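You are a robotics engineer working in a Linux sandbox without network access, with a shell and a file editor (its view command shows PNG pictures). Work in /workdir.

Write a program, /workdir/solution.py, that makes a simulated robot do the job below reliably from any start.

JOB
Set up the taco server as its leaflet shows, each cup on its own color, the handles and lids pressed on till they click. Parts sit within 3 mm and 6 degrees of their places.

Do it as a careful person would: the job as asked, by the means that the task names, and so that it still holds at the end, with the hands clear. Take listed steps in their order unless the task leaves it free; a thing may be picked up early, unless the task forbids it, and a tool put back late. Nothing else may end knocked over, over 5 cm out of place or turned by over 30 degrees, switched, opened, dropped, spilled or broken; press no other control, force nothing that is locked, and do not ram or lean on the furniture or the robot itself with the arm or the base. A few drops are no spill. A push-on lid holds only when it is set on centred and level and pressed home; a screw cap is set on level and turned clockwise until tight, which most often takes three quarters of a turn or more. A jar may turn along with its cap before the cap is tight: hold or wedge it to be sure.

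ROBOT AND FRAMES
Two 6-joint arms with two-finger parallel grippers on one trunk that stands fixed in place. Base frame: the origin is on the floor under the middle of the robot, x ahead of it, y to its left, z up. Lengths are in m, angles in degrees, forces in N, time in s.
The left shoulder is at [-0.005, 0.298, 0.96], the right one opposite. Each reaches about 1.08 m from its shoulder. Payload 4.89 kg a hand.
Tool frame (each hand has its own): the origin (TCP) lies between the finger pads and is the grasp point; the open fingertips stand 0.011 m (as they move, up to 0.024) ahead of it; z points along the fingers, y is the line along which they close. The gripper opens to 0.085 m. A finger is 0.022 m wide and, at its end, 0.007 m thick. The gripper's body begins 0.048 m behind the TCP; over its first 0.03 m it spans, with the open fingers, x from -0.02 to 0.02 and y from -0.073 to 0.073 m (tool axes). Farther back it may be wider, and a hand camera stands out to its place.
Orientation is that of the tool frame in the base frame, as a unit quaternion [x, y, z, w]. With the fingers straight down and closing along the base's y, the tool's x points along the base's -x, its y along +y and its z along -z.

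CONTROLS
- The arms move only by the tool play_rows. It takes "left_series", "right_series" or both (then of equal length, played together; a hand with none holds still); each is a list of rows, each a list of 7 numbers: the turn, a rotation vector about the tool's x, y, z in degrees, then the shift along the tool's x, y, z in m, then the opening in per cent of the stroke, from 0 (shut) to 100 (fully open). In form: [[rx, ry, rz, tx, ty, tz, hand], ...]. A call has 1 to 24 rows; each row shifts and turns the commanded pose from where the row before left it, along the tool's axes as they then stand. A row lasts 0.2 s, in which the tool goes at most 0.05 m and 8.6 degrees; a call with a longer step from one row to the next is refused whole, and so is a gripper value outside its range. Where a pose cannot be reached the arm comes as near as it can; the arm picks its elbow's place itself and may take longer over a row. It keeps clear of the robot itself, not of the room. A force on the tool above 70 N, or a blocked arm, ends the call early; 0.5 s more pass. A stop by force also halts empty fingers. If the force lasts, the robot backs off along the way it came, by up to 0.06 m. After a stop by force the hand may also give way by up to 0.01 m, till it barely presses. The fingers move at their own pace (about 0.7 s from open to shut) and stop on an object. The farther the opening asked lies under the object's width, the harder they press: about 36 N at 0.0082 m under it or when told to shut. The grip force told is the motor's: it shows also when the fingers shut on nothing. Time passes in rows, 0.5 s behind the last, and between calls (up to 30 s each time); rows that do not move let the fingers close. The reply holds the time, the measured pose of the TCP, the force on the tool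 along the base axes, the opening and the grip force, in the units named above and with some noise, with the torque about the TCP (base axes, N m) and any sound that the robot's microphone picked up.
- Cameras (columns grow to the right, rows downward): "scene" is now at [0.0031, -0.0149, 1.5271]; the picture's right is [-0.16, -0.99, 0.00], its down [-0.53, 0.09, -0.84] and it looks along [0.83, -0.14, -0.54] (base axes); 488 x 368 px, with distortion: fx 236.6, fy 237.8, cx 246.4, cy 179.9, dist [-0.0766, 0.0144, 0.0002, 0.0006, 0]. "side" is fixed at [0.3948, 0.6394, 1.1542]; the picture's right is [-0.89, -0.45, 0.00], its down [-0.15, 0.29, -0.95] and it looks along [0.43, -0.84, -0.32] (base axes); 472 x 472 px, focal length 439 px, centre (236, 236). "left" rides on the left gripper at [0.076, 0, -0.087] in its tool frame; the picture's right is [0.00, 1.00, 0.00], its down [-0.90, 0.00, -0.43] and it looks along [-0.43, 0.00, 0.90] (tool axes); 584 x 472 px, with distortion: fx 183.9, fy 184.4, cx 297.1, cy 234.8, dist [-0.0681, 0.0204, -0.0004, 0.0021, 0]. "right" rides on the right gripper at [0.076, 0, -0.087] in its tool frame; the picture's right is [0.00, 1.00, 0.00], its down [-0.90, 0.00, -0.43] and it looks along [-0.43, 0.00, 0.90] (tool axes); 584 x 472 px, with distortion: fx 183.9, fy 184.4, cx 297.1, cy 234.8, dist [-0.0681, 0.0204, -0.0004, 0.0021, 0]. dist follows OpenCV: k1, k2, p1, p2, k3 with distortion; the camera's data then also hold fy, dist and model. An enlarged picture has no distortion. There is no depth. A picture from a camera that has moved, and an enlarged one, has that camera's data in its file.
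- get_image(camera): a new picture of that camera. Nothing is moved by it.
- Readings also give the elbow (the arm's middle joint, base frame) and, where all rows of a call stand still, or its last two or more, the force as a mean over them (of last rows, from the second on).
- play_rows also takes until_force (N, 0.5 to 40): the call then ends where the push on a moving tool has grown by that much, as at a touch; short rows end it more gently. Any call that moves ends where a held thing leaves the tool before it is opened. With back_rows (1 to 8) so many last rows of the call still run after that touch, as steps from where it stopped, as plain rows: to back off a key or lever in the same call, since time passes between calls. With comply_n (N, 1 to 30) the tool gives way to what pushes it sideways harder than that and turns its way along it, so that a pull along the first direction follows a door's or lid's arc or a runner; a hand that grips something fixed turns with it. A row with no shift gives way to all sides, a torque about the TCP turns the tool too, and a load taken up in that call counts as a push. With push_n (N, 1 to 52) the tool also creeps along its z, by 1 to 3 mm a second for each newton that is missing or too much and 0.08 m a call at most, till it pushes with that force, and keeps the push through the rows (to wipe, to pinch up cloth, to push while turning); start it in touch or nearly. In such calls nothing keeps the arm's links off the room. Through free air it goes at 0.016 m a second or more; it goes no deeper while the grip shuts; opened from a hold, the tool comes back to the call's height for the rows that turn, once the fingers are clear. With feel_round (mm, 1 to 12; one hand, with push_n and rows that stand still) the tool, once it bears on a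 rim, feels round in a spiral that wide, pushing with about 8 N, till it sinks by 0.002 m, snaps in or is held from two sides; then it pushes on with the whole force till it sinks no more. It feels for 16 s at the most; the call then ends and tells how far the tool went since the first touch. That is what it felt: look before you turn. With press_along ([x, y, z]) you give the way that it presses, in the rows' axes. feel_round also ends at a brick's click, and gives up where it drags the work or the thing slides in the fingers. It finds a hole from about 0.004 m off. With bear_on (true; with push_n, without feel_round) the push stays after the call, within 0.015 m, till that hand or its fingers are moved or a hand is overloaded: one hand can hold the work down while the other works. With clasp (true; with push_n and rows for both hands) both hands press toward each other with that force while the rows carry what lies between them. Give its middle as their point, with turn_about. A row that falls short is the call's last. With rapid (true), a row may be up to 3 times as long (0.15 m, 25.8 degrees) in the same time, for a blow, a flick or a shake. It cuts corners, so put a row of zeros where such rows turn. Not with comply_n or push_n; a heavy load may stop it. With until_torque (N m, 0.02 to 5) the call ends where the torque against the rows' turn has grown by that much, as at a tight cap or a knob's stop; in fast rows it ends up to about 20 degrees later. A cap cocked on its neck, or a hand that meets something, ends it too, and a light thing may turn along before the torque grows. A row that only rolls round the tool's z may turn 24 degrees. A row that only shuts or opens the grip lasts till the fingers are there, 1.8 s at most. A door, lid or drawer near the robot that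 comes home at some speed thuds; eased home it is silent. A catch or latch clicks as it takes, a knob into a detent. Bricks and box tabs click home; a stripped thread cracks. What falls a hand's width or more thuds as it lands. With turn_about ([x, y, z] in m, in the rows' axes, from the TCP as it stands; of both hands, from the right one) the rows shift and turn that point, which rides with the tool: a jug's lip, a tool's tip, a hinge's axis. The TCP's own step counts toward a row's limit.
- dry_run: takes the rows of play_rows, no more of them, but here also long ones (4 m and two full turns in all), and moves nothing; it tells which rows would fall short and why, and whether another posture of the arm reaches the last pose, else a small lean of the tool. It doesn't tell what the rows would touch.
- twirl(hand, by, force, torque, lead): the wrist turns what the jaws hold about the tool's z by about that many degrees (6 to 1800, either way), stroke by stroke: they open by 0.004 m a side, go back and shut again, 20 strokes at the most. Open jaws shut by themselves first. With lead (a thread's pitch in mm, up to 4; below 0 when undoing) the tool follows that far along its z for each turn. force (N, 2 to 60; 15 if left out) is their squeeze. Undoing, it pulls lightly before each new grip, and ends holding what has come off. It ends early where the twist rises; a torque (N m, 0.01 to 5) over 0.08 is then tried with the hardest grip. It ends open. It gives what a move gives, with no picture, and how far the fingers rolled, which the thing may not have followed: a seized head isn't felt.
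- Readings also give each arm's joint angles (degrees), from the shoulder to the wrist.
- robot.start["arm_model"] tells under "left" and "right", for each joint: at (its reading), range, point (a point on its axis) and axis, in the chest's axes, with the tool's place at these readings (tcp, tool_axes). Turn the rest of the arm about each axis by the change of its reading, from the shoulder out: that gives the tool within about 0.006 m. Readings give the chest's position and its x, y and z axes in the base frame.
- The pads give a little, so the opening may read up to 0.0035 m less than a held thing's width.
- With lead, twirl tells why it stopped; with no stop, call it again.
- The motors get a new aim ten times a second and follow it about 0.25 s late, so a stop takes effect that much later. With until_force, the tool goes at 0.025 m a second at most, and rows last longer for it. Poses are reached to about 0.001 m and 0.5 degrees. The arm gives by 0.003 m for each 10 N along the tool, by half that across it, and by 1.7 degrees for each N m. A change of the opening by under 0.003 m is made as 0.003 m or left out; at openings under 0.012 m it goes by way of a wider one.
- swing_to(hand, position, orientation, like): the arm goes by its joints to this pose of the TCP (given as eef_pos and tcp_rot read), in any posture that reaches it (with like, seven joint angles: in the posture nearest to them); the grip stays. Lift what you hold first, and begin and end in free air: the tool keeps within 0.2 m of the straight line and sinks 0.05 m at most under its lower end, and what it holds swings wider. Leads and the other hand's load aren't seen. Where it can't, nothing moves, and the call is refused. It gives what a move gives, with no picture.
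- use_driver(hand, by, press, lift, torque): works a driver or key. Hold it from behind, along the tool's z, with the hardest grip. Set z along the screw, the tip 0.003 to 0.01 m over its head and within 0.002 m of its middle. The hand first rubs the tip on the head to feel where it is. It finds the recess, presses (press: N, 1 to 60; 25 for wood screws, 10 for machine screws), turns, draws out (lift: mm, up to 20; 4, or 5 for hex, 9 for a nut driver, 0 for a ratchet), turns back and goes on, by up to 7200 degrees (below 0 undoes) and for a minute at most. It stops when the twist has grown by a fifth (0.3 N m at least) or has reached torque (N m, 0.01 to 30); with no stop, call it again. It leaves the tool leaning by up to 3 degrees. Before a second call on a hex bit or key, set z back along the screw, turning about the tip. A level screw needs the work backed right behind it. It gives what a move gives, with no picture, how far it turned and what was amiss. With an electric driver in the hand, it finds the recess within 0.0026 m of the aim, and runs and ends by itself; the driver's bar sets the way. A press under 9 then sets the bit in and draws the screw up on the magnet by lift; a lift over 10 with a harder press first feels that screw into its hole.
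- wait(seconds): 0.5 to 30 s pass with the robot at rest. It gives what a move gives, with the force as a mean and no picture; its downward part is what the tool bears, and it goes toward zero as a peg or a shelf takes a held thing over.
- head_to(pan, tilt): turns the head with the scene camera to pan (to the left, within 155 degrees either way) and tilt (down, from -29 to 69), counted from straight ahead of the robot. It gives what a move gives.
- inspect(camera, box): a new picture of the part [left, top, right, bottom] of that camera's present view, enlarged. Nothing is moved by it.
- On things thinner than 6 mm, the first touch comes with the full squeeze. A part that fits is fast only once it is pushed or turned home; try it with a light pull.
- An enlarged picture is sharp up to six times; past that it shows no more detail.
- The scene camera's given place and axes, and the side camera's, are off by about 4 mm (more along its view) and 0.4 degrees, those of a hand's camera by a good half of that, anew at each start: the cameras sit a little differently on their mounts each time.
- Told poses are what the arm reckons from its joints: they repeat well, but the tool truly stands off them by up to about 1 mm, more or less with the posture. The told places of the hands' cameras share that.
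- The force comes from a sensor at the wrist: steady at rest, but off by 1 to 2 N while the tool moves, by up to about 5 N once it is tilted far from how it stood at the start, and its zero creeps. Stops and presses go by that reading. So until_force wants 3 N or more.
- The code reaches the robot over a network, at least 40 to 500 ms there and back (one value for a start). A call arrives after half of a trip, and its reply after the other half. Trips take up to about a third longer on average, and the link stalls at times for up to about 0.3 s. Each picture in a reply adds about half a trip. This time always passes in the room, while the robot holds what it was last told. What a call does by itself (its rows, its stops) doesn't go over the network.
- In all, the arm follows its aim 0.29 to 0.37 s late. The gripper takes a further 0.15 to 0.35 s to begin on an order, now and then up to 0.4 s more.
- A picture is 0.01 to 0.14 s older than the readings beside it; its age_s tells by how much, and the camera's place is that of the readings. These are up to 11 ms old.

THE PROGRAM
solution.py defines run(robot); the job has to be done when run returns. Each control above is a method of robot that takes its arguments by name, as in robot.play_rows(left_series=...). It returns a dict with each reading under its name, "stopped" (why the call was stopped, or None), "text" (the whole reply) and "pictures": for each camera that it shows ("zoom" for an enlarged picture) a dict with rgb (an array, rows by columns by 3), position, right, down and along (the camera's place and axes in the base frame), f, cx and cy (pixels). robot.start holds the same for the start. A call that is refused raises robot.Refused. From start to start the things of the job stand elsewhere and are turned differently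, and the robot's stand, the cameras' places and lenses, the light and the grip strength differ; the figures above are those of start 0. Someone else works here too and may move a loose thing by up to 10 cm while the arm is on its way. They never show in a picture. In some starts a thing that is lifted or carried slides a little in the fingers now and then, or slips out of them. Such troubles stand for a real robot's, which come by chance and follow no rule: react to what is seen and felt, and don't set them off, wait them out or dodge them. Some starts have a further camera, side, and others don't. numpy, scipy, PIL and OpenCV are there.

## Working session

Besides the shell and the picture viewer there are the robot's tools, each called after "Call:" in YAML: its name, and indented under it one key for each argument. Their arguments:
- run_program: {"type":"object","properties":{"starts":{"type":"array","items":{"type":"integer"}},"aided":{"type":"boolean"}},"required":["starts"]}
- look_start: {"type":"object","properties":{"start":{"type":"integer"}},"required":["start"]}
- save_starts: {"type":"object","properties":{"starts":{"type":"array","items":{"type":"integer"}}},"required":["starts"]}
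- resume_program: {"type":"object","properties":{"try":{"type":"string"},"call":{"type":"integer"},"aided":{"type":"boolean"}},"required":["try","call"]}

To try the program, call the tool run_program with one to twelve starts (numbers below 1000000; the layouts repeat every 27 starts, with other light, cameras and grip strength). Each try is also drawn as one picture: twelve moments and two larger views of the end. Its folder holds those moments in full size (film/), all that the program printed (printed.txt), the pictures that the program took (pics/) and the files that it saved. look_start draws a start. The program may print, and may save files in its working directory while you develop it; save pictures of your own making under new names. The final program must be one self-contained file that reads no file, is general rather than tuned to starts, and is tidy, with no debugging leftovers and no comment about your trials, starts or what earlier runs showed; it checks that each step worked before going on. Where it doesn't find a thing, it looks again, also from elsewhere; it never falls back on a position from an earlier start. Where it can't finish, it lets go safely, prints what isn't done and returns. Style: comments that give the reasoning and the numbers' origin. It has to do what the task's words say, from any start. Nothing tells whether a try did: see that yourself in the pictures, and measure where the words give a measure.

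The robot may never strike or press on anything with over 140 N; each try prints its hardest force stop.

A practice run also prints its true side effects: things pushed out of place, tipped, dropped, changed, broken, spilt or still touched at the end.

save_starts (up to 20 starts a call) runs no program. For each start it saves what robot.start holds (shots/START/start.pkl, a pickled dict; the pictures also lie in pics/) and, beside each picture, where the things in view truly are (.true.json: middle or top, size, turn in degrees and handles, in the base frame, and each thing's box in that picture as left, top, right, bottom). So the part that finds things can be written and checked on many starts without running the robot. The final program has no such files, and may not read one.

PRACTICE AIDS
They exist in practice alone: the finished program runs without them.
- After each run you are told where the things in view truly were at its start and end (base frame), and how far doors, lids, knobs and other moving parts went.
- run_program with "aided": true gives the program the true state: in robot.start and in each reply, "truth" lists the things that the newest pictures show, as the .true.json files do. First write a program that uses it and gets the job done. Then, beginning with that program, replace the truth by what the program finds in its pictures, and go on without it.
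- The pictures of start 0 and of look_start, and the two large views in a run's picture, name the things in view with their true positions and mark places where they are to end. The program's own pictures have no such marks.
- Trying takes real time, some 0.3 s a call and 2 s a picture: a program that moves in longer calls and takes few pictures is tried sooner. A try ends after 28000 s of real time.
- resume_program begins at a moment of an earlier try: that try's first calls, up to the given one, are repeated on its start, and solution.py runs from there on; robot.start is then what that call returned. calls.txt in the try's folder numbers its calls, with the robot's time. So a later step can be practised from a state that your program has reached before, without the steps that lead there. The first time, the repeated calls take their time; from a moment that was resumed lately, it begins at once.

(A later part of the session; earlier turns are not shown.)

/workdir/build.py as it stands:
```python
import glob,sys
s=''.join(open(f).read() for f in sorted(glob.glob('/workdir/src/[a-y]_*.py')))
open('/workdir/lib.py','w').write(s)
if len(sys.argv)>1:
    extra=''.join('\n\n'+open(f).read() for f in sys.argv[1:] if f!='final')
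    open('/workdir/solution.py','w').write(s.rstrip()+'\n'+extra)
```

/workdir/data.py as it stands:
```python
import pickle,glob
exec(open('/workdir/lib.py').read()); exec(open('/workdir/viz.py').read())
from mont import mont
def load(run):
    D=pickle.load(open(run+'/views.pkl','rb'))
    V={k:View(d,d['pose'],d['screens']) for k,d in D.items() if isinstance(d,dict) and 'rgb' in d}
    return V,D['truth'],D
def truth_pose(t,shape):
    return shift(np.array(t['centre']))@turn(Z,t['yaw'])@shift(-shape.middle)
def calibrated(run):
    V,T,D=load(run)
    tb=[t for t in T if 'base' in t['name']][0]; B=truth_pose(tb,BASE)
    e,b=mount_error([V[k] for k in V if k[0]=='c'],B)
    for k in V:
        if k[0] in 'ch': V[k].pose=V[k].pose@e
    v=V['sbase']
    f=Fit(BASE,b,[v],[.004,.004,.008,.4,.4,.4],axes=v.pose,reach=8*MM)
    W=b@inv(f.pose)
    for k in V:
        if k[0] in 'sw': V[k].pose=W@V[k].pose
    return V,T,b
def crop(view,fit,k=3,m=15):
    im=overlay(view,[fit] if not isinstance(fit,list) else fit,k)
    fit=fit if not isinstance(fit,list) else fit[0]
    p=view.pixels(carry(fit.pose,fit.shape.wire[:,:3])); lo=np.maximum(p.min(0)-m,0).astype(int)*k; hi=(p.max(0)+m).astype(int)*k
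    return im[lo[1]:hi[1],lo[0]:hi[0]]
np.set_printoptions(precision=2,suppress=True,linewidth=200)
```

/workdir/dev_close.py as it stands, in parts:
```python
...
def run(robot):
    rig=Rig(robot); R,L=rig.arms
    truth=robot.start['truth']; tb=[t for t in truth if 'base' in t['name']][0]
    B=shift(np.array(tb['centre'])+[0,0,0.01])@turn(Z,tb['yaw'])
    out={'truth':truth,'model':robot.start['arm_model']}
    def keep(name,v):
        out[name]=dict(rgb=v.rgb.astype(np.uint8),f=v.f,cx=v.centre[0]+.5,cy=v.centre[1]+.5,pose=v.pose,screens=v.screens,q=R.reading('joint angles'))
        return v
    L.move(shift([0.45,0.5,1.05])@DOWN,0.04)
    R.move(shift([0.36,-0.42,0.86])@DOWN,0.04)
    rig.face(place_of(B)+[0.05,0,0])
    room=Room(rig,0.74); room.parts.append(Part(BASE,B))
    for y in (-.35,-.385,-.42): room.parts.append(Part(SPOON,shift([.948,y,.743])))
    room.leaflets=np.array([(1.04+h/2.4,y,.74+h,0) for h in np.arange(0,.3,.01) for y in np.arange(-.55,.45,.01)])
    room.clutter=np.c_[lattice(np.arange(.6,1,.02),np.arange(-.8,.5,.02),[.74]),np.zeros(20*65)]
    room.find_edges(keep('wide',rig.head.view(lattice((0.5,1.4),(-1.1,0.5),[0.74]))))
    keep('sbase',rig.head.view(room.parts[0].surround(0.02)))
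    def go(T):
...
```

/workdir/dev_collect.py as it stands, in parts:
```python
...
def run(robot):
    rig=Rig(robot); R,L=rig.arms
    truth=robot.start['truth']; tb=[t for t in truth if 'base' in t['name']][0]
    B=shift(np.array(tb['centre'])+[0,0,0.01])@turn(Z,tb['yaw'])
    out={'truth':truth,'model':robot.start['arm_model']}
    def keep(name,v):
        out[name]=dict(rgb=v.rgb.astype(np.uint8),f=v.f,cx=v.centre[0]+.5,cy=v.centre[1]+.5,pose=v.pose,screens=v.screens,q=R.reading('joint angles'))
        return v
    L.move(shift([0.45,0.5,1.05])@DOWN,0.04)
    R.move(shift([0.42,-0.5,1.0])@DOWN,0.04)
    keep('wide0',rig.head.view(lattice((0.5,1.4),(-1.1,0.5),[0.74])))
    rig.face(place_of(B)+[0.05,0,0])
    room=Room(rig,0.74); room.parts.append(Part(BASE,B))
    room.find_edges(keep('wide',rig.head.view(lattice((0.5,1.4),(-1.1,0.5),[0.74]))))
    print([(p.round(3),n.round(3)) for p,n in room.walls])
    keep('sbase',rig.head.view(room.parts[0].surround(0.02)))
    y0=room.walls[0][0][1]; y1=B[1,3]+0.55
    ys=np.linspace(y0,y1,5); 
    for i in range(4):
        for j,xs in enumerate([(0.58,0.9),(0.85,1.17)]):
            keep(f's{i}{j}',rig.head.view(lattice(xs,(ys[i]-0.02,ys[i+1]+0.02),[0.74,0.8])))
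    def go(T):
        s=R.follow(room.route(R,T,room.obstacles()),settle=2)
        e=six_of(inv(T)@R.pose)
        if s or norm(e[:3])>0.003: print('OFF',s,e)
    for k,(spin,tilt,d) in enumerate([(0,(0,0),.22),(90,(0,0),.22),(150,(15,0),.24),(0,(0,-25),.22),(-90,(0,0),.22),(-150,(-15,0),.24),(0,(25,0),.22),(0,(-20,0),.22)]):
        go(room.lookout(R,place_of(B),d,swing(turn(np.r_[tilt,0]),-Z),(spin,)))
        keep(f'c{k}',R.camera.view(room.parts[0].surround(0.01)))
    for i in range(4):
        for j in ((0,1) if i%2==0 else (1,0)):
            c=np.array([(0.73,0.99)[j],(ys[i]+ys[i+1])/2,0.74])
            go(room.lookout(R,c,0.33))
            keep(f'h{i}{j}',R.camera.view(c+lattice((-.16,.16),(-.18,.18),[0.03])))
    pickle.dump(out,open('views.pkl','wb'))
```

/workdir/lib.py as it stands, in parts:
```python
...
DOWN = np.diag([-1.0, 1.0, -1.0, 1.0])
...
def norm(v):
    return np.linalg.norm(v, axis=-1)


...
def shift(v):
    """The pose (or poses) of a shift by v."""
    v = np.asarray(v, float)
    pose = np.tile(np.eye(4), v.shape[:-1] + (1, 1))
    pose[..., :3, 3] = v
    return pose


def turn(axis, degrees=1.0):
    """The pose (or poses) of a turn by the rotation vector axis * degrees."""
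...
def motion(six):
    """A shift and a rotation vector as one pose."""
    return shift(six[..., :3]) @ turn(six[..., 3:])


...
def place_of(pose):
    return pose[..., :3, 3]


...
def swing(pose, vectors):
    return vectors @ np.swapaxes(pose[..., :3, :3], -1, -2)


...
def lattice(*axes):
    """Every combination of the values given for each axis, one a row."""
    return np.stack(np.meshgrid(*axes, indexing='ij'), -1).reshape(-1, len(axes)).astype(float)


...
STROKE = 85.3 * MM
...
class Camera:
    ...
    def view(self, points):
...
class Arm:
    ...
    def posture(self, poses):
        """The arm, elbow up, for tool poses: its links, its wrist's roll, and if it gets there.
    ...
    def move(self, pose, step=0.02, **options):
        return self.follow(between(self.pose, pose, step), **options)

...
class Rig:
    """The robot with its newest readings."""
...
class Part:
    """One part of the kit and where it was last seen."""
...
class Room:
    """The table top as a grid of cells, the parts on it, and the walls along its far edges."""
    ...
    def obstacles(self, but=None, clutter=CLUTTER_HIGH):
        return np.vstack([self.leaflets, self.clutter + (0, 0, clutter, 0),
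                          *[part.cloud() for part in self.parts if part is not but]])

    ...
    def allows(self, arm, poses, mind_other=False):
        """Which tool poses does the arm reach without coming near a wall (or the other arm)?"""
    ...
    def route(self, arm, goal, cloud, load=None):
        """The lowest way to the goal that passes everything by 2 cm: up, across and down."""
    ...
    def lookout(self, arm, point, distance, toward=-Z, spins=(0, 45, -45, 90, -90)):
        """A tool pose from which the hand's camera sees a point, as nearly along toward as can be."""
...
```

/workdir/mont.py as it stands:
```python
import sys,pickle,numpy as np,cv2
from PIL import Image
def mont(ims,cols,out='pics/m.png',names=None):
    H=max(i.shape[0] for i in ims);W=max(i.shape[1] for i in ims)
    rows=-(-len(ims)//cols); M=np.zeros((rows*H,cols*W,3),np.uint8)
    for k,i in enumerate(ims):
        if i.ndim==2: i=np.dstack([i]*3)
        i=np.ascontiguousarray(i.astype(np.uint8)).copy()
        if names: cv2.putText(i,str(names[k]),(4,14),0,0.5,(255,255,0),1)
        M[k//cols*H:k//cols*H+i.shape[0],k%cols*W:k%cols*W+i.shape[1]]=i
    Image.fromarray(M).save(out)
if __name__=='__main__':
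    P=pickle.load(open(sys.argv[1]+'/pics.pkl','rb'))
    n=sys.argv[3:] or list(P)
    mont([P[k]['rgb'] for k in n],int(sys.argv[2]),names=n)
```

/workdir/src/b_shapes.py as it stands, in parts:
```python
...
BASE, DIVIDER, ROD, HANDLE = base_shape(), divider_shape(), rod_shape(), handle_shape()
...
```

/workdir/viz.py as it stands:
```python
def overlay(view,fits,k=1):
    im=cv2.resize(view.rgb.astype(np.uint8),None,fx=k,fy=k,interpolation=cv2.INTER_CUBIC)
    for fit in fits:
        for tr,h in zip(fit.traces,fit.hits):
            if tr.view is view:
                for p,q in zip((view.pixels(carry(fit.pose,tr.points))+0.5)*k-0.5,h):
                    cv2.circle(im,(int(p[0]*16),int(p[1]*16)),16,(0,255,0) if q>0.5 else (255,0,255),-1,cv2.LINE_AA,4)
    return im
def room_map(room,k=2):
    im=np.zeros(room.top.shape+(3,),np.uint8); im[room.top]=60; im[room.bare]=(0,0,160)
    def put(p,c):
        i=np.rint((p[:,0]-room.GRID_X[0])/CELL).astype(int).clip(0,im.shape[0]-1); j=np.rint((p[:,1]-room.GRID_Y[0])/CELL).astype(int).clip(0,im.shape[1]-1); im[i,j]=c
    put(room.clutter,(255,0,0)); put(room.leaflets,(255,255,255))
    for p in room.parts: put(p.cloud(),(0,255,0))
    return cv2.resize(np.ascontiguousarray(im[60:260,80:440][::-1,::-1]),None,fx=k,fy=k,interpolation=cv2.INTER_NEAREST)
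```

View /workdir/pics/m.png

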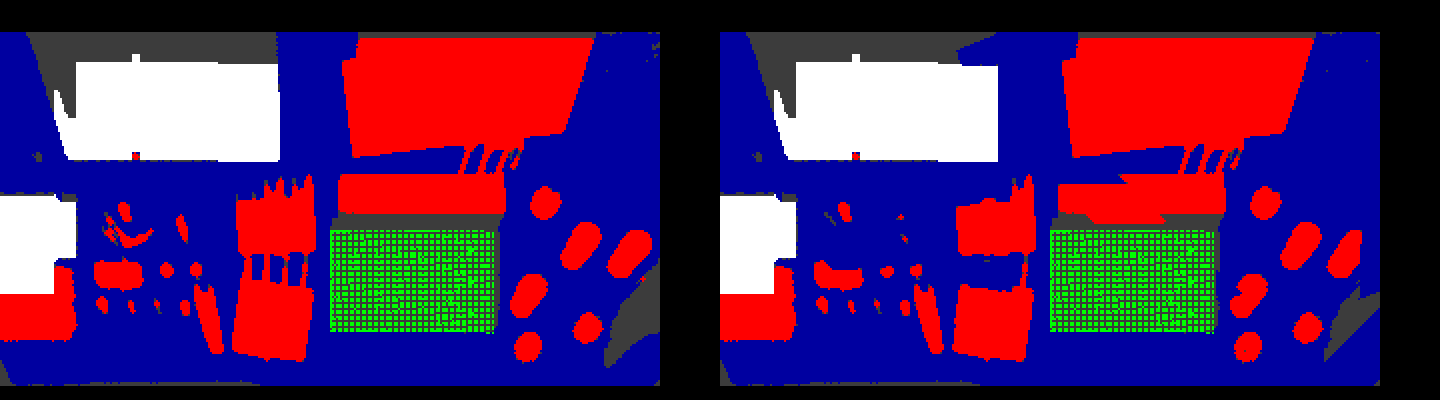

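```bash
cd /workdir && python3 - <<'E'
s=open('dev_collect.py').read()
s=s.replace("R.move(shift([0.42,-0.5,1.0])@DOWN,0.04)","R.move(shift([0.36,-0.42,0.86])@DOWN,0.04)")
s=s.replace("    keep('wide0',rig.head.view(lattice((0.5,1.4),(-1.1,0.5),[0.74])))\n","")
s=s.replace("    print([(p.round(3),n.round(3)) for p,n in room.walls])\n","    room.leaflets=np.array([(1.01+h/2.4,y,.74+h,0) for h in np.arange(0,.3,.01) for y in np.arange(-.65,.45,.01)])\n")
s=s.replace("[(0,(0,0),.22),(90,(0,0),.22),(150,(15,0),.24),(0,(0,-25),.22),(-90,(0,0),.22),(-150,(-15,0),.24),(0,(25,0),.22),(0,(-20,0),.22)]","[(0,(0,-25),.24),(0,(0,0),.23),(150,(15,0),.24),(-150,(-15,0),.24)]")
open('dev_collect.py','w').write(s)
E
python3 build.py dev_collect.py
```

```text
(no output)
```

Call:
run_program:
  starts: [1,2,3,5,7,8,9,10,11,12,13,17]
  aided: true

```text
start 1: the program crashed; ended at 10 s after 14 calls; force stops 0; side effects: none; picture: runs/012_start1/film.png
truly, at the start (base frame, m): taco server base middle [0.742, -0.315, 0.75], turned -91.0 degrees; rack divider middle [0.685, 0.028, 0.77], turned -78.0 degrees; rack divider middle [0.693, -0.007, 0.77], turned -78.0 degrees; rack divider middle [0.7, -0.042, 0.77], turned -78.0 degrees; rack divider middle [0.707, -0.078, 0.77], turned -78.0 degrees; taco shell middle [0.912, 0.08, 0.767], turned -99.0 degrees; taco shell middle [0.908, -0.053, 0.775], turned -85.0 degrees; taco shell middle [0.913, -0.107, 0.775], turned -85.0 degrees; tie rod middle [0.896, -0.359, 0.766], turned 177.0 degrees; guacamole cup middle [0.742, -0.655, 0.759], turned 15.0 degrees; dip spoon middle [0.933, -0.421, 0.79], turned -93.0 degrees; salsa cup middle [1.106, -0.61, 0.759], turned -35.0 degrees; dip spoon middle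 [0.931, -0.456, 0.79], turned -93.0 degrees; sour cream cup middle [1.051, -0.734, 0.759], turned 152.0 degrees; dip spoon middle [0.93, -0.491, 0.79], turned -93.0 degrees; carrying handle middle [0.942, -0.247, 0.771], turned -3.0 degrees
truly, at the end (base frame, m): taco server base middle [0.742, -0.315, 0.75], turned -91.0 degrees; rack divider middle [0.685, 0.028, 0.77], turned -78.0 degrees; rack divider middle [0.693, -0.007, 0.77], turned -78.0 degrees; rack divider middle [0.7, -0.042, 0.77], turned -78.0 degrees; rack divider middle [0.707, -0.078, 0.77], turned -78.0 degrees; taco shell middle [0.912, 0.08, 0.767], turned -99.0 degrees; taco shell middle [0.908, -0.053, 0.775], turned -85.0 degrees; taco shell middle [0.913, -0.107, 0.775], turned -85.0 degrees; tie rod middle [0.896, -0.359, 0.766], turned 177.0 degrees; guacamole cup middle [0.742, -0.655, 0.759], turned 15.0 degrees; dip spoon middle [0.933, -0.421, 0.79], turned -93.0 degrees; salsa cup middle [1.106, -0.61, 0.759], turned -35.0 degrees; dip spoon middle [0.931, -0.456, 0.79], turned -93.0 degrees; sour cream cup middle [1.051, -0.734, 0.759], turned 152.0 degrees; dip spoon middle [0.93, -0.491, 0.79], turned -93.0 degrees; carrying handle middle [0.942, -0.247, 0.771], turned -3.0 degrees
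Traceback (most recent call last):
  File "solution.py", line 1068, in run
    go(room.lookout(R,place_of(B),d,swing(turn(np.r_[tilt,0]),-Z),(spin,)))
    ~~^^^^^^^^^^^^^^^^^^^^^^^^^^^^^^^^^^^^^^^^^^^^^^^^^^^^^^^^^^^^^^^^^^^^^
  File "solution.py", line 1064, in go
    s=R.follow(room.route(R,T,room.obstacles()),settle=2)
               ~~~~~~~~~~^^^^^^^^^^^^^^^^^^^^^^
  File "solution.py", line 1020, in route
    raise Setback(f'the {arm.side} arm finds no clear way')
<run_path>.Setback: the right arm finds no clear way

start 2: the program crashed; ended at 9 s after 14 calls; force stops 0; side effects: none; picture: runs/012_start2/film.png
truly, at the start (base frame, m): taco server base middle [0.754, -0.328, 0.75], turned -89.0 degrees; rack divider middle [0.696, -0.011, 0.77], turned -86.0 degrees; rack divider middle [0.698, -0.047, 0.77], turned -86.0 degrees; rack divider middle [0.701, -0.083, 0.77], turned -86.0 degrees; rack divider middle [0.703, -0.119, 0.77], turned -86.0 degrees; taco shell middle [0.918, 0.012, 0.775], turned -124.0 degrees; taco shell middle [0.888, -0.033, 0.775], turned -124.0 degrees; taco shell middle [0.858, -0.077, 0.775], turned -124.0 degrees; tie rod middle [0.892, -0.338, 0.766], turned -179.0 degrees; guacamole cup middle [0.644, -0.705, 0.759], turned -72.0 degrees; dip spoon middle [0.932, -0.398, 0.79], turned -90.0 degrees; salsa cup middle [0.923, -0.534, 0.759], turned 98.0 degrees; dip spoon middle [0.933, -0.433, 0.79], turned -90.0 degrees; sour cream cup middle [0.756, -0.652, 0.759], turned 0.0 degrees; dip spoon middle [0.933, -0.468, 0.79], turned -90.0 degrees; carrying handle middle [0.978, -0.263, 0.747], turned -176.0 degrees
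truly, at the end (base frame, m): taco server base middle [0.754, -0.328, 0.75], turned -89.0 degrees; rack divider middle [0.696, -0.011, 0.77], turned -86.0 degrees; rack divider middle [0.698, -0.047, 0.77], turned -86.0 degrees; rack divider middle [0.701, -0.083, 0.77], turned -86.0 degrees; rack divider middle [0.703, -0.119, 0.77], turned -86.0 degrees; taco shell middle [0.918, 0.012, 0.775], turned -124.0 degrees; taco shell middle [0.888, -0.033, 0.775], turned -124.0 degrees; taco shell middle [0.858, -0.077, 0.775], turned -124.0 degrees; tie rod middle [0.892, -0.338, 0.766], turned -179.0 degrees; guacamole cup middle [0.644, -0.705, 0.759], turned -72.0 degrees; dip spoon middle [0.932, -0.398, 0.79], turned -90.0 degrees; salsa cup middle [0.923, -0.534, 0.759], turned 98.0 degrees; dip spoon middle [0.933, -0.433, 0.79], turned -90.0 degrees; sour cream cup middle [0.756, -0.652, 0.759], turned 0.0 degrees; dip spoon middle [0.933, -0.468, 0.79], turned -90.0 degrees; carrying handle middle [0.978, -0.263, 0.747], turned -176.0 degrees
Traceback (most recent call last):
  File "solution.py", line 1068, in run
    go(room.lookout(R,place_of(B),d,swing(turn(np.r_[tilt,0]),-Z),(spin,)))
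    ~~^^^^^^^^^^^^^^^^^^^^^^^^^^^^^^^^^^^^^^^^^^^^^^^^^^^^^^^^^^^^^^^^^^^^^
  File "solution.py", line 1064, in go
    s=R.follow(room.route(R,T,room.obstacles()),settle=2)
               ~~~~~~~~~~^^^^^^^^^^^^^^^^^^^^^^
  File "solution.py", line 1020, in route
    raise Setback(f'the {arm.side} arm finds no clear way')
<run_path>.Setback: the right arm finds no clear way

start 3: the program crashed; ended at 8 s after 14 calls; force stops 0; side effects: none; picture: runs/012_start3/film.png
truly, at the start (base frame, m): taco server base middle [0.737, -0.317, 0.75], turned -94.0 degrees; rack divider middle [0.72, -0.006, 0.77], turned -90.0 degrees; rack divider middle [0.72, -0.042, 0.77], turned -90.0 degrees; rack divider middle [0.72, -0.078, 0.77], turned -90.0 degrees; rack divider middle [0.72, -0.114, 0.77], turned -90.0 degrees; taco shell middle [0.748, 0.064, 0.767], turned 89.0 degrees; taco shell middle [0.922, -0.033, 0.775], turned -97.0 degrees; taco shell middle [0.916, -0.086, 0.775], turned -97.0 degrees; tie rod middle [0.916, -0.332, 0.766], turned 174.0 degrees; guacamole cup middle [0.67, -0.714, 0.759], turned 102.0 degrees; dip spoon middle [0.95, -0.396, 0.79], turned -96.0 degrees; salsa cup middle [0.954, -0.533, 0.759], turned -174.0 degrees; dip spoon middle [0.946, -0.43, 0.79], turned -96.0 degrees; sour cream cup middle [0.792, -0.646, 0.759], turned -7.0 degrees; dip spoon middle [0.942, -0.465, 0.79], turned -96.0 degrees; carrying handle middle [0.968, -0.222, 0.771], turned -6.0 degrees
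truly, at the end (base frame, m): taco server base middle [0.737, -0.317, 0.75], turned -94.0 degrees; rack divider middle [0.72, -0.006, 0.77], turned -90.0 degrees; rack divider middle [0.72, -0.042, 0.77], turned -90.0 degrees; rack divider middle [0.72, -0.078, 0.77], turned -90.0 degrees; rack divider middle [0.72, -0.114, 0.77], turned -90.0 degrees; taco shell middle [0.748, 0.064, 0.767], turned 89.0 degrees; taco shell middle [0.922, -0.033, 0.775], turned -97.0 degrees; taco shell middle [0.916, -0.086, 0.775], turned -97.0 degrees; tie rod middle [0.916, -0.332, 0.766], turned 174.0 degrees; guacamole cup middle [0.67, -0.714, 0.759], turned 102.0 degrees; dip spoon middle [0.95, -0.396, 0.79], turned -96.0 degrees; salsa cup middle [0.954, -0.533, 0.759], turned -174.0 degrees; dip spoon middle [0.946, -0.43, 0.79], turned -96.0 degrees; sour cream cup middle [0.792, -0.646, 0.759], turned -7.0 degrees; dip spoon middle [0.942, -0.465, 0.79], turned -96.0 degrees; carrying handle middle [0.968, -0.222, 0.771], turned -6.0 degrees
Traceback (most recent call last):
  File "solution.py", line 1068, in run
    go(room.lookout(R,place_of(B),d,swing(turn(np.r_[tilt,0]),-Z),(spin,)))
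    ~~^^^^^^^^^^^^^^^^^^^^^^^^^^^^^^^^^^^^^^^^^^^^^^^^^^^^^^^^^^^^^^^^^^^^^
  File "solution.py", line 1064, in go
    s=R.follow(room.route(R,T,room.obstacles()),settle=2)
               ~~~~~~~~~~^^^^^^^^^^^^^^^^^^^^^^
  File "solution.py", line 1020, in route
    raise Setback(f'the {arm.side} arm finds no clear way')
<run_path>.Setback: the right arm finds no clear way

start 5: the program crashed; ended at 8 s after 14 calls; force stops 0; side effects: none; picture: runs/012_start5/film.png
truly, at the start (base frame, m): taco server base middle [0.737, -0.328, 0.75], turned -100.0 degrees; rack divider middle [0.691, 0.017, 0.77], turned -86.0 degrees; rack divider middle [0.693, -0.019, 0.77], turned -86.0 degrees; rack divider middle [0.696, -0.055, 0.77], turned -86.0 degrees; rack divider middle [0.698, -0.091, 0.77], turned -86.0 degrees; taco shell middle [0.924, 0.036, 0.775], turned -91.0 degrees; taco shell middle [0.923, -0.018, 0.775], turned -91.0 degrees; taco shell middle [0.922, -0.072, 0.775], turned -91.0 degrees; tie rod middle [0.894, -0.342, 0.766], turned -179.0 degrees; guacamole cup middle [0.931, -0.577, 0.759], turned -94.0 degrees; dip spoon middle [0.936, -0.401, 0.79], turned -89.0 degrees; salsa cup middle [0.655, -0.576, 0.759], turned 145.0 degrees; dip spoon middle [0.936, -0.436, 0.79], turned -89.0 degrees; sour cream cup middle [0.754, -0.582, 0.759], turned -57.0 degrees; dip spoon middle [0.937, -0.471, 0.79], turned -89.0 degrees; carrying handle middle [0.932, -0.226, 0.771], turned 1.0 degrees
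truly, at the end (base frame, m): taco server base middle [0.737, -0.328, 0.75], turned -100.0 degrees; rack divider middle [0.691, 0.017, 0.77], turned -86.0 degrees; rack divider middle [0.693, -0.019, 0.77], turned -86.0 degrees; rack divider middle [0.696, -0.055, 0.77], turned -86.0 degrees; rack divider middle [0.698, -0.091, 0.77], turned -86.0 degrees; taco shell middle [0.924, 0.036, 0.775], turned -91.0 degrees; taco shell middle [0.923, -0.018, 0.775], turned -91.0 degrees; taco shell middle [0.922, -0.072, 0.775], turned -91.0 degrees; tie rod middle [0.894, -0.342, 0.766], turned -179.0 degrees; guacamole cup middle [0.931, -0.577, 0.759], turned -94.0 degrees; dip spoon middle [0.936, -0.401, 0.79], turned -89.0 degrees; salsa cup middle [0.655, -0.576, 0.759], turned 145.0 degrees; dip spoon middle [0.936, -0.436, 0.79], turned -89.0 degrees; sour cream cup middle [0.754, -0.582, 0.759], turned -57.0 degrees; dip spoon middle [0.937, -0.471, 0.79], turned -89.0 degrees; carrying handle middle [0.932, -0.226, 0.771], turned 1.0 degrees
Traceback (most recent call last):
  File "solution.py", line 1068, in run
    go(room.lookout(R,place_of(B),d,swing(turn(np.r_[tilt,0]),-Z),(spin,)))
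    ~~^^^^^^^^^^^^^^^^^^^^^^^^^^^^^^^^^^^^^^^^^^^^^^^^^^^^^^^^^^^^^^^^^^^^^
  File "solution.py", line 1064, in go
    s=R.follow(room.route(R,T,room.obstacles()),settle=2)
               ~~~~~~~~~~^^^^^^^^^^^^^^^^^^^^^^
  File "solution.py", line 1020, in route
    raise Setback(f'the {arm.side} arm finds no clear way')
<run_path>.Setback: the right arm finds no clear way

start 7: the program crashed; ended at 6 s after 14 calls; force stops 0; side effects: none; picture: runs/012_start7/film.png
truly, at the start (base frame, m): taco server base middle [0.765, -0.33, 0.75], turned -90.0 degrees; rack divider middle [0.704, -0.013, 0.77], turned -87.0 degrees; rack divider middle [0.706, -0.049, 0.77], turned -87.0 degrees; rack divider middle [0.709, -0.085, 0.77], turned -87.0 degrees; rack divider middle [0.711, -0.121, 0.77], turned -87.0 degrees; taco shell middle [0.72, 0.057, 0.767], turned -100.0 degrees; taco shell middle [0.882, -0.064, 0.775], turned -93.0 degrees; taco shell middle [0.879, -0.118, 0.775], turned -93.0 degrees; tie rod middle [0.922, -0.388, 0.766], turned -173.0 degrees; guacamole cup middle [0.673, -0.688, 0.759], turned -71.0 degrees; dip spoon middle [0.969, -0.442, 0.79], turned -83.0 degrees; salsa cup middle [0.816, -0.601, 0.759], turned -42.0 degrees; dip spoon middle [0.974, -0.477, 0.79], turned -83.0 degrees; sour cream cup middle [0.819, -0.728, 0.759], turned 79.0 degrees; dip spoon middle [0.978, -0.512, 0.79], turned -83.0 degrees; carrying handle middle [1.062, -0.111, 0.747], turned 92.0 degrees
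truly, at the end (base frame, m): taco server base middle [0.765, -0.33, 0.75], turned -90.0 degrees; rack divider middle [0.704, -0.013, 0.77], turned -87.0 degrees; rack divider middle [0.706, -0.049, 0.77], turned -87.0 degrees; rack divider middle [0.709, -0.085, 0.77], turned -87.0 degrees; rack divider middle [0.711, -0.121, 0.77], turned -87.0 degrees; taco shell middle [0.72, 0.057, 0.767], turned -100.0 degrees; taco shell middle [0.882, -0.064, 0.775], turned -93.0 degrees; taco shell middle [0.879, -0.118, 0.775], turned -93.0 degrees; tie rod middle [0.922, -0.388, 0.766], turned -173.0 degrees; guacamole cup middle [0.673, -0.688, 0.759], turned -71.0 degrees; dip spoon middle [0.969, -0.442, 0.79], turned -83.0 degrees; salsa cup middle [0.816, -0.601, 0.759], turned -42.0 degrees; dip spoon middle [0.974, -0.477, 0.79], turned -83.0 degrees; sour cream cup middle [0.819, -0.728, 0.759], turned 79.0 degrees; dip spoon middle [0.978, -0.512, 0.79], turned -83.0 degrees; carrying handle middle [1.062, -0.111, 0.747], turned 92.0 degrees
Traceback (most recent call last):
  File "solution.py", line 1068, in run
    go(room.lookout(R,place_of(B),d,swing(turn(np.r_[tilt,0]),-Z),(spin,)))
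    ~~^^^^^^^^^^^^^^^^^^^^^^^^^^^^^^^^^^^^^^^^^^^^^^^^^^^^^^^^^^^^^^^^^^^^^
  File "solution.py", line 1064, in go
    s=R.follow(room.route(R,T,room.obstacles()),settle=2)
               ~~~~~~~~~~^^^^^^^^^^^^^^^^^^^^^^
  File "solution.py", line 1020, in route
    raise Setback(f'the {arm.side} arm finds no clear way')
<run_path>.Setback: the right arm finds no clear way

start 8: the program crashed; ended at 11 s after 14 calls; force stops 0; side effects: none; picture: runs/012_start8/film.png
truly, at the start (base frame, m): taco server base middle [0.728, -0.338, 0.75], turned -95.0 degrees; rack divider middle [0.685, 0.023, 0.77], turned -91.0 degrees; rack divider middle [0.684, -0.013, 0.77], turned -91.0 degrees; rack divider middle [0.683, -0.049, 0.77], turned -91.0 degrees; rack divider middle [0.682, -0.085, 0.77], turned -91.0 degrees; taco shell middle [0.908, 0.079, 0.767], turned -81.0 degrees; taco shell middle [0.879, -0.047, 0.775], turned -85.0 degrees; taco shell middle [0.884, -0.101, 0.775], turned -85.0 degrees; tie rod middle [0.911, -0.354, 0.766], turned 172.0 degrees; guacamole cup middle [0.824, -0.581, 0.759], turned 142.0 degrees; dip spoon middle [0.942, -0.42, 0.79], turned -99.0 degrees; salsa cup middle [0.982, -0.598, 0.759], turned 178.0 degrees; dip spoon middle [0.937, -0.454, 0.79], turned -99.0 degrees; sour cream cup middle [0.668, -0.674, 0.759], turned -163.0 degrees; dip spoon middle [0.931, -0.489, 0.79], turned -99.0 degrees; carrying handle middle [0.926, -0.159, 0.765], turned -91.0 degrees
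truly, at the end (base frame, m): taco server base middle [0.728, -0.338, 0.75], turned -95.0 degrees; rack divider middle [0.685, 0.023, 0.77], turned -91.0 degrees; rack divider middle [0.684, -0.013, 0.77], turned -91.0 degrees; rack divider middle [0.683, -0.049, 0.77], turned -91.0 degrees; rack divider middle [0.682, -0.085, 0.77], turned -91.0 degrees; taco shell middle [0.908, 0.079, 0.767], turned -81.0 degrees; taco shell middle [0.879, -0.047, 0.775], turned -85.0 degrees; taco shell middle [0.884, -0.101, 0.775], turned -85.0 degrees; tie rod middle [0.911, -0.354, 0.766], turned 172.0 degrees; guacamole cup middle [0.824, -0.581, 0.759], turned 142.0 degrees; dip spoon middle [0.942, -0.42, 0.79], turned -99.0 degrees; salsa cup middle [0.982, -0.598, 0.759], turned 178.0 degrees; dip spoon middle [0.937, -0.454, 0.79], turned -99.0 degrees; sour cream cup middle [0.668, -0.674, 0.759], turned -163.0 degrees; dip spoon middle [0.931, -0.489, 0.79], turned -99.0 degrees; carrying handle middle [0.926, -0.159, 0.765], turned -91.0 degrees
Traceback (most recent call last):
  File "solution.py", line 1068, in run
    go(room.lookout(R,place_of(B),d,swing(turn(np.r_[tilt,0]),-Z),(spin,)))
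    ~~^^^^^^^^^^^^^^^^^^^^^^^^^^^^^^^^^^^^^^^^^^^^^^^^^^^^^^^^^^^^^^^^^^^^^
  File "solution.py", line 1064, in go
    s=R.follow(room.route(R,T,room.obstacles()),settle=2)
               ~~~~~~~~~~^^^^^^^^^^^^^^^^^^^^^^
  File "solution.py", line 1020, in route
    raise Setback(f'the {arm.side} arm finds no clear way')
<run_path>.Setback: the right arm finds no clear way

start 9: the program crashed; ended at 13 s after 14 calls; force stops 0; side effects: none; picture: runs/012_start9/film.png
truly, at the start (base frame, m): taco server base middle [0.743, -0.318, 0.75], turned -94.0 degrees; rack divider middle [0.738, 0.007, 0.77], turned -107.0 degrees; rack divider middle [0.728, -0.027, 0.77], turned -107.0 degrees; rack divider middle [0.718, -0.061, 0.77], turned -107.0 degrees; rack divider middle [0.707, -0.096, 0.77], turned -107.0 degrees; taco shell middle [0.944, 0.079, 0.767], turned -41.0 degrees; taco shell middle [0.892, -0.055, 0.775], turned -90.0 degrees; taco shell middle [0.892, -0.109, 0.775], turned -90.0 degrees; tie rod middle [0.929, -0.347, 0.766], turned -179.0 degrees; guacamole cup middle [0.691, -0.671, 0.759], turned -34.0 degrees; dip spoon middle [0.971, -0.406, 0.79], turned -89.0 degrees; salsa cup middle [0.916, -0.576, 0.759], turned -72.0 degrees; dip spoon middle [0.972, -0.441, 0.79], turned -89.0 degrees; sour cream cup middle [0.803, -0.641, 0.759], turned -177.0 degrees; dip spoon middle [0.973, -0.476, 0.79], turned -89.0 degrees; carrying handle middle [0.894, -0.188, 0.747], turned 168.0 degrees
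truly, at the end (base frame, m): taco server base middle [0.743, -0.318, 0.75], turned -94.0 degrees; rack divider middle [0.738, 0.007, 0.77], turned -107.0 degrees; rack divider middle [0.728, -0.027, 0.77], turned -107.0 degrees; rack divider middle [0.718, -0.061, 0.77], turned -107.0 degrees; rack divider middle [0.707, -0.096, 0.77], turned -107.0 degrees; taco shell middle [0.944, 0.079, 0.767], turned -41.0 degrees; taco shell middle [0.892, -0.055, 0.775], turned -90.0 degrees; taco shell middle [0.892, -0.109, 0.775], turned -90.0 degrees; tie rod middle [0.929, -0.347, 0.766], turned -179.0 degrees; guacamole cup middle [0.691, -0.671, 0.759], turned -34.0 degrees; dip spoon middle [0.971, -0.406, 0.79], turned -89.0 degrees; salsa cup middle [0.916, -0.576, 0.759], turned -72.0 degrees; dip spoon middle [0.972, -0.441, 0.79], turned -89.0 degrees; sour cream cup middle [0.803, -0.641, 0.759], turned -177.0 degrees; dip spoon middle [0.973, -0.476, 0.79], turned -89.0 degrees; carrying handle middle [0.894, -0.188, 0.747], turned 168.0 degrees
Traceback (most recent call last):
  File "solution.py", line 1068, in run
    go(room.lookout(R,place_of(B),d,swing(turn(np.r_[tilt,0]),-Z),(spin,)))
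    ~~^^^^^^^^^^^^^^^^^^^^^^^^^^^^^^^^^^^^^^^^^^^^^^^^^^^^^^^^^^^^^^^^^^^^^
  File "solution.py", line 1064, in go
    s=R.follow(room.route(R,T,room.obstacles()),settle=2)
               ~~~~~~~~~~^^^^^^^^^^^^^^^^^^^^^^
  File "solution.py", line 1020, in route
    raise Setback(f'the {arm.side} arm finds no clear way')
<run_path>.Setback: the right arm finds no clear way

start 10: the program crashed; ended at 12 s after 14 calls; force stops 0; side effects: none; picture: runs/012_start10/film.png
truly, at the start (base frame, m): taco server base middle [0.741, -0.339, 0.75], turned -94.0 degrees; rack divider middle [0.7, 0.038, 0.77], turned -84.0 degrees; rack divider middle [0.703, 0.002, 0.77], turned -84.0 degrees; rack divider middle [0.707, -0.034, 0.77], turned -84.0 degrees; rack divider middle [0.711, -0.07, 0.77], turned -84.0 degrees; taco shell middle [0.896, -0.003, 0.775], turned -76.0 degrees; taco shell middle [0.91, -0.055, 0.775], turned -76.0 degrees; taco shell middle [0.923, -0.107, 0.775], turned -76.0 degrees; tie rod middle [0.912, -0.332, 0.766], turned 175.0 degrees; guacamole cup middle [0.635, -0.581, 0.759], turned 63.0 degrees; dip spoon middle [0.947, -0.396, 0.79], turned -95.0 degrees; salsa cup middle [0.744, -0.57, 0.759], turned -35.0 degrees; dip spoon middle [0.944, -0.43, 0.79], turned -95.0 degrees; sour cream cup middle [0.715, -0.746, 0.759], turned -90.0 degrees; dip spoon middle [0.941, -0.465, 0.79], turned -95.0 degrees; carrying handle middle [0.961, -0.221, 0.771], turned -5.0 degrees
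truly, at the end (base frame, m): taco server base middle [0.741, -0.339, 0.75], turned -94.0 degrees; rack divider middle [0.7, 0.038, 0.77], turned -84.0 degrees; rack divider middle [0.703, 0.002, 0.77], turned -84.0 degrees; rack divider middle [0.707, -0.034, 0.77], turned -84.0 degrees; rack divider middle [0.711, -0.07, 0.77], turned -84.0 degrees; taco shell middle [0.896, -0.003, 0.775], turned -76.0 degrees; taco shell middle [0.91, -0.055, 0.775], turned -76.0 degrees; taco shell middle [0.923, -0.107, 0.775], turned -76.0 degrees; tie rod middle [0.912, -0.332, 0.766], turned 175.0 degrees; guacamole cup middle [0.635, -0.581, 0.759], turned 63.0 degrees; dip spoon middle [0.947, -0.396, 0.79], turned -95.0 degrees; salsa cup middle [0.744, -0.57, 0.759], turned -35.0 degrees; dip spoon middle [0.944, -0.43, 0.79], turned -95.0 degrees; sour cream cup middle [0.715, -0.746, 0.759], turned -90.0 degrees; dip spoon middle [0.941, -0.465, 0.79], turned -95.0 degrees; carrying handle middle [0.961, -0.221, 0.771], turned -5.0 degrees
Traceback (most recent call last):
  File "solution.py", line 1068, in run
    go(room.lookout(R,place_of(B),d,swing(turn(np.r_[tilt,0]),-Z),(spin,)))
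    ~~^^^^^^^^^^^^^^^^^^^^^^^^^^^^^^^^^^^^^^^^^^^^^^^^^^^^^^^^^^^^^^^^^^^^^
  File "solution.py", line 1064, in go
    s=R.follow(room.route(R,T,room.obstacles()),settle=2)
               ~~~~~~~~~~^^^^^^^^^^^^^^^^^^^^^^
  File "solution.py", line 1020, in route
    raise Setback(f'the {arm.side} arm finds no clear way')
<run_path>.Setback: the right arm finds no clear way

start 11: the program crashed; ended at 11 s after 14 calls; force stops 0; side effects: none; picture: runs/012_start11/film.png
truly, at the start (base frame, m): taco server base middle [0.763, -0.368, 0.75], turned -86.0 degrees; rack divider middle [0.723, -0.042, 0.77], turned -104.0 degrees; rack divider middle [0.715, -0.077, 0.77], turned -104.0 degrees; rack divider middle [0.706, -0.112, 0.77], turned -104.0 degrees; rack divider middle [0.697, -0.147, 0.77], turned -104.0 degrees; taco shell middle [0.973, 0.008, 0.767], turned -175.0 degrees; taco shell middle [0.881, -0.096, 0.775], turned -82.0 degrees; taco shell middle [0.889, -0.149, 0.775], turned -82.0 degrees; tie rod middle [0.908, -0.39, 0.766], turned -180.0 degrees; guacamole cup middle [0.787, -0.593, 0.759], turned -88.0 degrees; dip spoon middle [0.948, -0.45, 0.79], turned -90.0 degrees; salsa cup middle [0.96, -0.593, 0.759], turned -7.0 degrees; dip spoon middle [0.948, -0.485, 0.79], turned -90.0 degrees; sour cream cup middle [1.068, -0.669, 0.759], turned 134.0 degrees; dip spoon middle [0.948, -0.52, 0.79], turned -90.0 degrees; carrying handle middle [0.976, -0.232, 0.747], turned 30.0 degrees
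truly, at the end (base frame, m): taco server base middle [0.763, -0.368, 0.75], turned -86.0 degrees; rack divider middle [0.723, -0.042, 0.77], turned -104.0 degrees; rack divider middle [0.715, -0.077, 0.77], turned -104.0 degrees; rack divider middle [0.706, -0.112, 0.77], turned -104.0 degrees; rack divider middle [0.697, -0.147, 0.77], turned -104.0 degrees; taco shell middle [0.973, 0.008, 0.767], turned -175.0 degrees; taco shell middle [0.881, -0.096, 0.775], turned -82.0 degrees; taco shell middle [0.889, -0.149, 0.775], turned -82.0 degrees; tie rod middle [0.908, -0.39, 0.766], turned -180.0 degrees; guacamole cup middle [0.787, -0.593, 0.759], turned -88.0 degrees; dip spoon middle [0.948, -0.45, 0.79], turned -90.0 degrees; salsa cup middle [0.96, -0.593, 0.759], turned -7.0 degrees; dip spoon middle [0.948, -0.485, 0.79], turned -90.0 degrees; sour cream cup middle [1.068, -0.669, 0.759], turned 134.0 degrees; dip spoon middle [0.948, -0.52, 0.79], turned -90.0 degrees; carrying handle middle [0.976, -0.232, 0.747], turned 30.0 degrees
Traceback (most recent call last):
  File "solution.py", line 1068, in run
    go(room.lookout(R,place_of(B),d,swing(turn(np.r_[tilt,0]),-Z),(spin,)))
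    ~~^^^^^^^^^^^^^^^^^^^^^^^^^^^^^^^^^^^^^^^^^^^^^^^^^^^^^^^^^^^^^^^^^^^^^
  File "solution.py", line 1064, in go
    s=R.follow(room.route(R,T,room.obstacles()),settle=2)
               ~~~~~~~~~~^^^^^^^^^^^^^^^^^^^^^^
  File "solution.py", line 1020, in route
    raise Setback(f'the {arm.side} arm finds no clear way')
<run_path>.Setback: the right arm finds no clear way

start 12: the program crashed; ended at 9 s after 14 calls; force stops 0; side effects: none; picture: runs/012_start12/film.png
truly, at the start (base frame, m): taco server base middle [0.729, -0.378, 0.75], turned -88.0 degrees; rack divider middle [0.702, -0.034, 0.77], turned -82.0 degrees; rack divider middle [0.707, -0.07, 0.77], turned -82.0 degrees; rack divider middle [0.713, -0.106, 0.77], turned -82.0 degrees; rack divider middle [0.718, -0.141, 0.77], turned -82.0 degrees; taco shell middle [0.896, -0.033, 0.775], turned -91.0 degrees; taco shell middle [0.895, -0.087, 0.775], turned -91.0 degrees; taco shell middle [0.894, -0.141, 0.775], turned -91.0 degrees; tie rod middle [0.923, -0.397, 0.766], turned 175.0 degrees; guacamole cup middle [0.793, -0.637, 0.759], turned 26.0 degrees; dip spoon middle [0.958, -0.46, 0.79], turned -95.0 degrees; salsa cup middle [0.905, -0.616, 0.759], turned -39.0 degrees; dip spoon middle [0.954, -0.495, 0.79], turned -95.0 degrees; sour cream cup middle [0.809, -0.79, 0.759], turned -69.0 degrees; dip spoon middle [0.951, -0.53, 0.79], turned -95.0 degrees; carrying handle middle [0.974, -0.286, 0.771], turned -5.0 degrees
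truly, at the end (base frame, m): taco server base middle [0.729, -0.378, 0.75], turned -88.0 degrees; rack divider middle [0.702, -0.034, 0.77], turned -82.0 degrees; rack divider middle [0.707, -0.07, 0.77], turned -82.0 degrees; rack divider middle [0.713, -0.106, 0.77], turned -82.0 degrees; rack divider middle [0.718, -0.141, 0.77], turned -82.0 degrees; taco shell middle [0.896, -0.033, 0.775], turned -91.0 degrees; taco shell middle [0.895, -0.087, 0.775], turned -91.0 degrees; taco shell middle [0.894, -0.141, 0.775], turned -91.0 degrees; tie rod middle [0.923, -0.397, 0.766], turned 175.0 degrees; guacamole cup middle [0.793, -0.637, 0.759], turned 26.0 degrees; dip spoon middle [0.958, -0.46, 0.79], turned -95.0 degrees; salsa cup middle [0.905, -0.616, 0.759], turned -39.0 degrees; dip spoon middle [0.954, -0.495, 0.79], turned -95.0 degrees; sour cream cup middle [0.809, -0.79, 0.759], turned -69.0 degrees; dip spoon middle [0.951, -0.53, 0.79], turned -95.0 degrees; carrying handle middle [0.974, -0.286, 0.771], turned -5.0 degrees
Traceback (most recent call last):
  File "solution.py", line 1068, in run
    go(room.lookout(R,place_of(B),d,swing(turn(np.r_[tilt,0]),-Z),(spin,)))
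    ~~^^^^^^^^^^^^^^^^^^^^^^^^^^^^^^^^^^^^^^^^^^^^^^^^^^^^^^^^^^^^^^^^^^^^^
  File "solution.py", line 1064, in go
    s=R.follow(room.route(R,T,room.obstacles()),settle=2)
               ~~~~~~~~~~^^^^^^^^^^^^^^^^^^^^^^
  File "solution.py", line 1020, in route
    raise Setback(f'the {arm.side} arm finds no clear way')
<run_path>.Setback: the right arm finds no clear way

start 13: the program crashed; ended at 10 s after 14 calls; force stops 0; side effects: none; picture: runs/012_start13/film.png
truly, at the start (base frame, m): taco server base middle [0.716, -0.31, 0.75], turned 90.0 degrees; rack divider middle [0.732, 0.019, 0.77], turned -93.0 degrees; rack divider middle [0.73, -0.017, 0.77], turned -93.0 degrees; rack divider middle [0.728, -0.053, 0.77], turned -93.0 degrees; rack divider middle [0.726, -0.089, 0.77], turned -93.0 degrees; taco shell middle [0.884, 0.077, 0.767], turned 95.0 degrees; taco shell middle [0.892, -0.045, 0.775], turned -83.0 degrees; taco shell middle [0.898, -0.099, 0.775], turned -83.0 degrees; tie rod middle [0.908, -0.34, 0.766], turned -180.0 degrees; guacamole cup middle [0.655, -0.585, 0.759], turned 83.0 degrees; dip spoon middle [0.948, -0.4, 0.79], turned -90.0 degrees; salsa cup middle [0.948, -0.606, 0.759], turned -176.0 degrees; dip spoon middle [0.948, -0.435, 0.79], turned -90.0 degrees; sour cream cup middle [0.817, -0.532, 0.759], turned 172.0 degrees; dip spoon middle [0.948, -0.47, 0.79], turned -90.0 degrees; carrying handle middle [0.971, -0.194, 0.769], turned 28.0 degrees
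truly, at the end (base frame, m): taco server base middle [0.716, -0.31, 0.75], turned 90.0 degrees; rack divider middle [0.732, 0.019, 0.77], turned -93.0 degrees; rack divider middle [0.73, -0.017, 0.77], turned -93.0 degrees; rack divider middle [0.728, -0.053, 0.77], turned -93.0 degrees; rack divider middle [0.726, -0.089, 0.77], turned -93.0 degrees; taco shell middle [0.884, 0.077, 0.767], turned 95.0 degrees; taco shell middle [0.892, -0.045, 0.775], turned -83.0 degrees; taco shell middle [0.898, -0.099, 0.775], turned -83.0 degrees; tie rod middle [0.908, -0.34, 0.766], turned -180.0 degrees; guacamole cup middle [0.655, -0.585, 0.759], turned 83.0 degrees; dip spoon middle [0.948, -0.4, 0.79], turned -90.0 degrees; salsa cup middle [0.948, -0.606, 0.759], turned -176.0 degrees; dip spoon middle [0.948, -0.435, 0.79], turned -90.0 degrees; sour cream cup middle [0.817, -0.532, 0.759], turned 172.0 degrees; dip spoon middle [0.948, -0.47, 0.79], turned -90.0 degrees; carrying handle middle [0.971, -0.194, 0.769], turned 28.0 degrees
Traceback (most recent call last):
  File "solution.py", line 1068, in run
    go(room.lookout(R,place_of(B),d,swing(turn(np.r_[tilt,0]),-Z),(spin,)))
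    ~~^^^^^^^^^^^^^^^^^^^^^^^^^^^^^^^^^^^^^^^^^^^^^^^^^^^^^^^^^^^^^^^^^^^^^
  File "solution.py", line 1064, in go
    s=R.follow(room.route(R,T,room.obstacles()),settle=2)
               ~~~~~~~~~~^^^^^^^^^^^^^^^^^^^^^^
  File "solution.py", line 1020, in route
    raise Setback(f'the {arm.side} arm finds no clear way')
<run_path>.Setback: the right arm finds no clear way

start 17: the program crashed; ended at 9 s after 14 calls; force stops 0; side effects: none; picture: runs/012_start17/film.png
truly, at the start (base frame, m): taco server base middle [0.728, -0.323, 0.75], turned -95.0 degrees; rack divider middle [0.716, 0.009, 0.77], turned -94.0 degrees; rack divider middle [0.714, -0.026, 0.77], turned -94.0 degrees; rack divider middle [0.711, -0.062, 0.77], turned -94.0 degrees; rack divider middle [0.709, -0.098, 0.77], turned -94.0 degrees; taco shell middle [0.873, 0.01, 0.775], turned -89.0 degrees; taco shell middle [0.874, -0.044, 0.775], turned -89.0 degrees; taco shell middle [0.874, -0.098, 0.775], turned -89.0 degrees; tie rod middle [0.908, -0.34, 0.766], turned -180.0 degrees; guacamole cup middle [0.865, -0.635, 0.759], turned 88.0 degrees; dip spoon middle [0.948, -0.4, 0.79], turned -90.0 degrees; salsa cup middle [0.671, -0.591, 0.759], turned -16.0 degrees; dip spoon middle [0.948, -0.435, 0.79], turned -90.0 degrees; sour cream cup middle [0.981, -0.546, 0.759], turned -136.0 degrees; dip spoon middle [0.948, -0.47, 0.79], turned -90.0 degrees; carrying handle middle [1.006, -0.114, 0.747], turned -164.0 degrees
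truly, at the end (base frame, m): taco server base middle [0.728, -0.323, 0.75], turned -95.0 degrees; rack divider middle [0.716, 0.009, 0.77], turned -94.0 degrees; rack divider middle [0.714, -0.026, 0.77], turned -94.0 degrees; rack divider middle [0.711, -0.062, 0.77], turned -94.0 degrees; rack divider middle [0.709, -0.098, 0.77], turned -94.0 degrees; taco shell middle [0.873, 0.01, 0.775], turned -89.0 degrees; taco shell middle [0.874, -0.044, 0.775], turned -89.0 degrees; taco shell middle [0.874, -0.098, 0.775], turned -89.0 degrees; tie rod middle [0.908, -0.34, 0.766], turned -180.0 degrees; guacamole cup middle [0.865, -0.635, 0.759], turned 88.0 degrees; dip spoon middle [0.948, -0.4, 0.79], turned -90.0 degrees; salsa cup middle [0.671, -0.591, 0.759], turned -16.0 degrees; dip spoon middle [0.948, -0.435, 0.79], turned -90.0 degrees; sour cream cup middle [0.981, -0.546, 0.759], turned -136.0 degrees; dip spoon middle [0.948, -0.47, 0.79], turned -90.0 degrees; carrying handle middle [1.006, -0.114, 0.747], turned -164.0 degrees
Traceback (most recent call last):
  File "solution.py", line 1068, in run
    go(room.lookout(R,place_of(B),d,swing(turn(np.r_[tilt,0]),-Z),(spin,)))
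    ~~^^^^^^^^^^^^^^^^^^^^^^^^^^^^^^^^^^^^^^^^^^^^^^^^^^^^^^^^^^^^^^^^^^^^^
  File "solution.py", line 1064, in go
    s=R.follow(room.route(R,T,room.obstacles()),settle=2)
               ~~~~~~~~~~^^^^^^^^^^^^^^^^^^^^^^
  File "solution.py", line 1020, in route
    raise Setback(f'the {arm.side} arm finds no clear way')
<run_path>.Setback: the right arm finds no clear way
```

```bash
cd /workdir; ls runs
```

```text
002_start1
003_start1
004_start4
005_start4
006_start4
007_start4
008_start31
009_start31
009_start58
009_start85
010_start0
011_start0
012_start1
012_start10
012_start11
012_start12
012_start13
012_start17
012_start2
012_start3
012_start5
012_start7
012_start8
012_start9
```

```bash
cd /workdir; cat > mock.py <<'E'
from data import *
class Mock:
    Refused=ValueError
    def __init__(s,n=0):
        s.start=pickle.load(open(f'/workdir/shots/{n}/start.pkl','rb')); s.r={k:v for k,v in s.start.items() if k!='pictures'}; s.rows=0
    def play_rows(s,**k):
        for side in ('left','right'):
            if side+'_series' in k:
                P=shift(s.r[side+'_eef_pos']); P[:3,:3]=Rotation.from_quat(s.r[side+'_tcp_rot']).as_matrix()
                for r in k[side+'_series']:
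                    assert norm(r[:3])<=8.6 and norm(r[3:6])<=.05
                    P=P@motion(np.r_[r[3:6],r[:3]]); s.r[side+'_width']=r[6]/100*STROKE; s.rows+=1
                s.r[side+'_eef_pos']=P[:3,3]; s.r[side+'_tcp_rot']=Rotation.from_matrix(P[:3,:3]).as_quat()
        return dict(s.r,stopped=None)
E
cat > t11.py <<'E'
from mock import *
rig=Rig(Mock(1)); R,L=rig.arms
L.move(shift([0.45,0.5,1.05])@DOWN,0.04); R.move(shift([0.36,-0.42,0.86])@DOWN,0.04)
B=shift([.742,-.315,.76])@turn(Z,-91)
room=Room(rig,.74); room.parts.append(Part(BASE,B)); room.walls=[(np.array([.9,-.82,0]),Y)]
T=room.lookout(R,place_of(B),.24,swing(turn(np.r_[0,-25,0]),-Z),(0,))
print(T)
for P in (R.pose,T):
    l,roll,ok=R.posture(P); print(l[2][1],roll,ok,room.allows(R,P,True))
print(len(room.route(R,T,room.obstacles())))
E
python3 t11.py 2>&1 | tail -12
```

```text
[[-0.91  0.    0.42  0.73]
 [ 0.    1.    0.   -0.32]
 [-0.42  0.   -0.91  0.92]
 [ 0.    0.    0.    1.  ]]
[ 0.21 -0.49  1.1 ] -26.587884621869005 False False
[ 0.53 -0.44  1.1 ] -2.8512247249496334 True True
Traceback (most recent call last):
  File "/workdir/t11.py", line 10, in <module>
    print(len(room.route(R,T,room.obstacles())))
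              ~~~~~~~~~~^^^^^^^^^^^^^^^^^^^^^^
  File "<string>", line 1020, in route
data.Setback: the right arm finds no clear way
```

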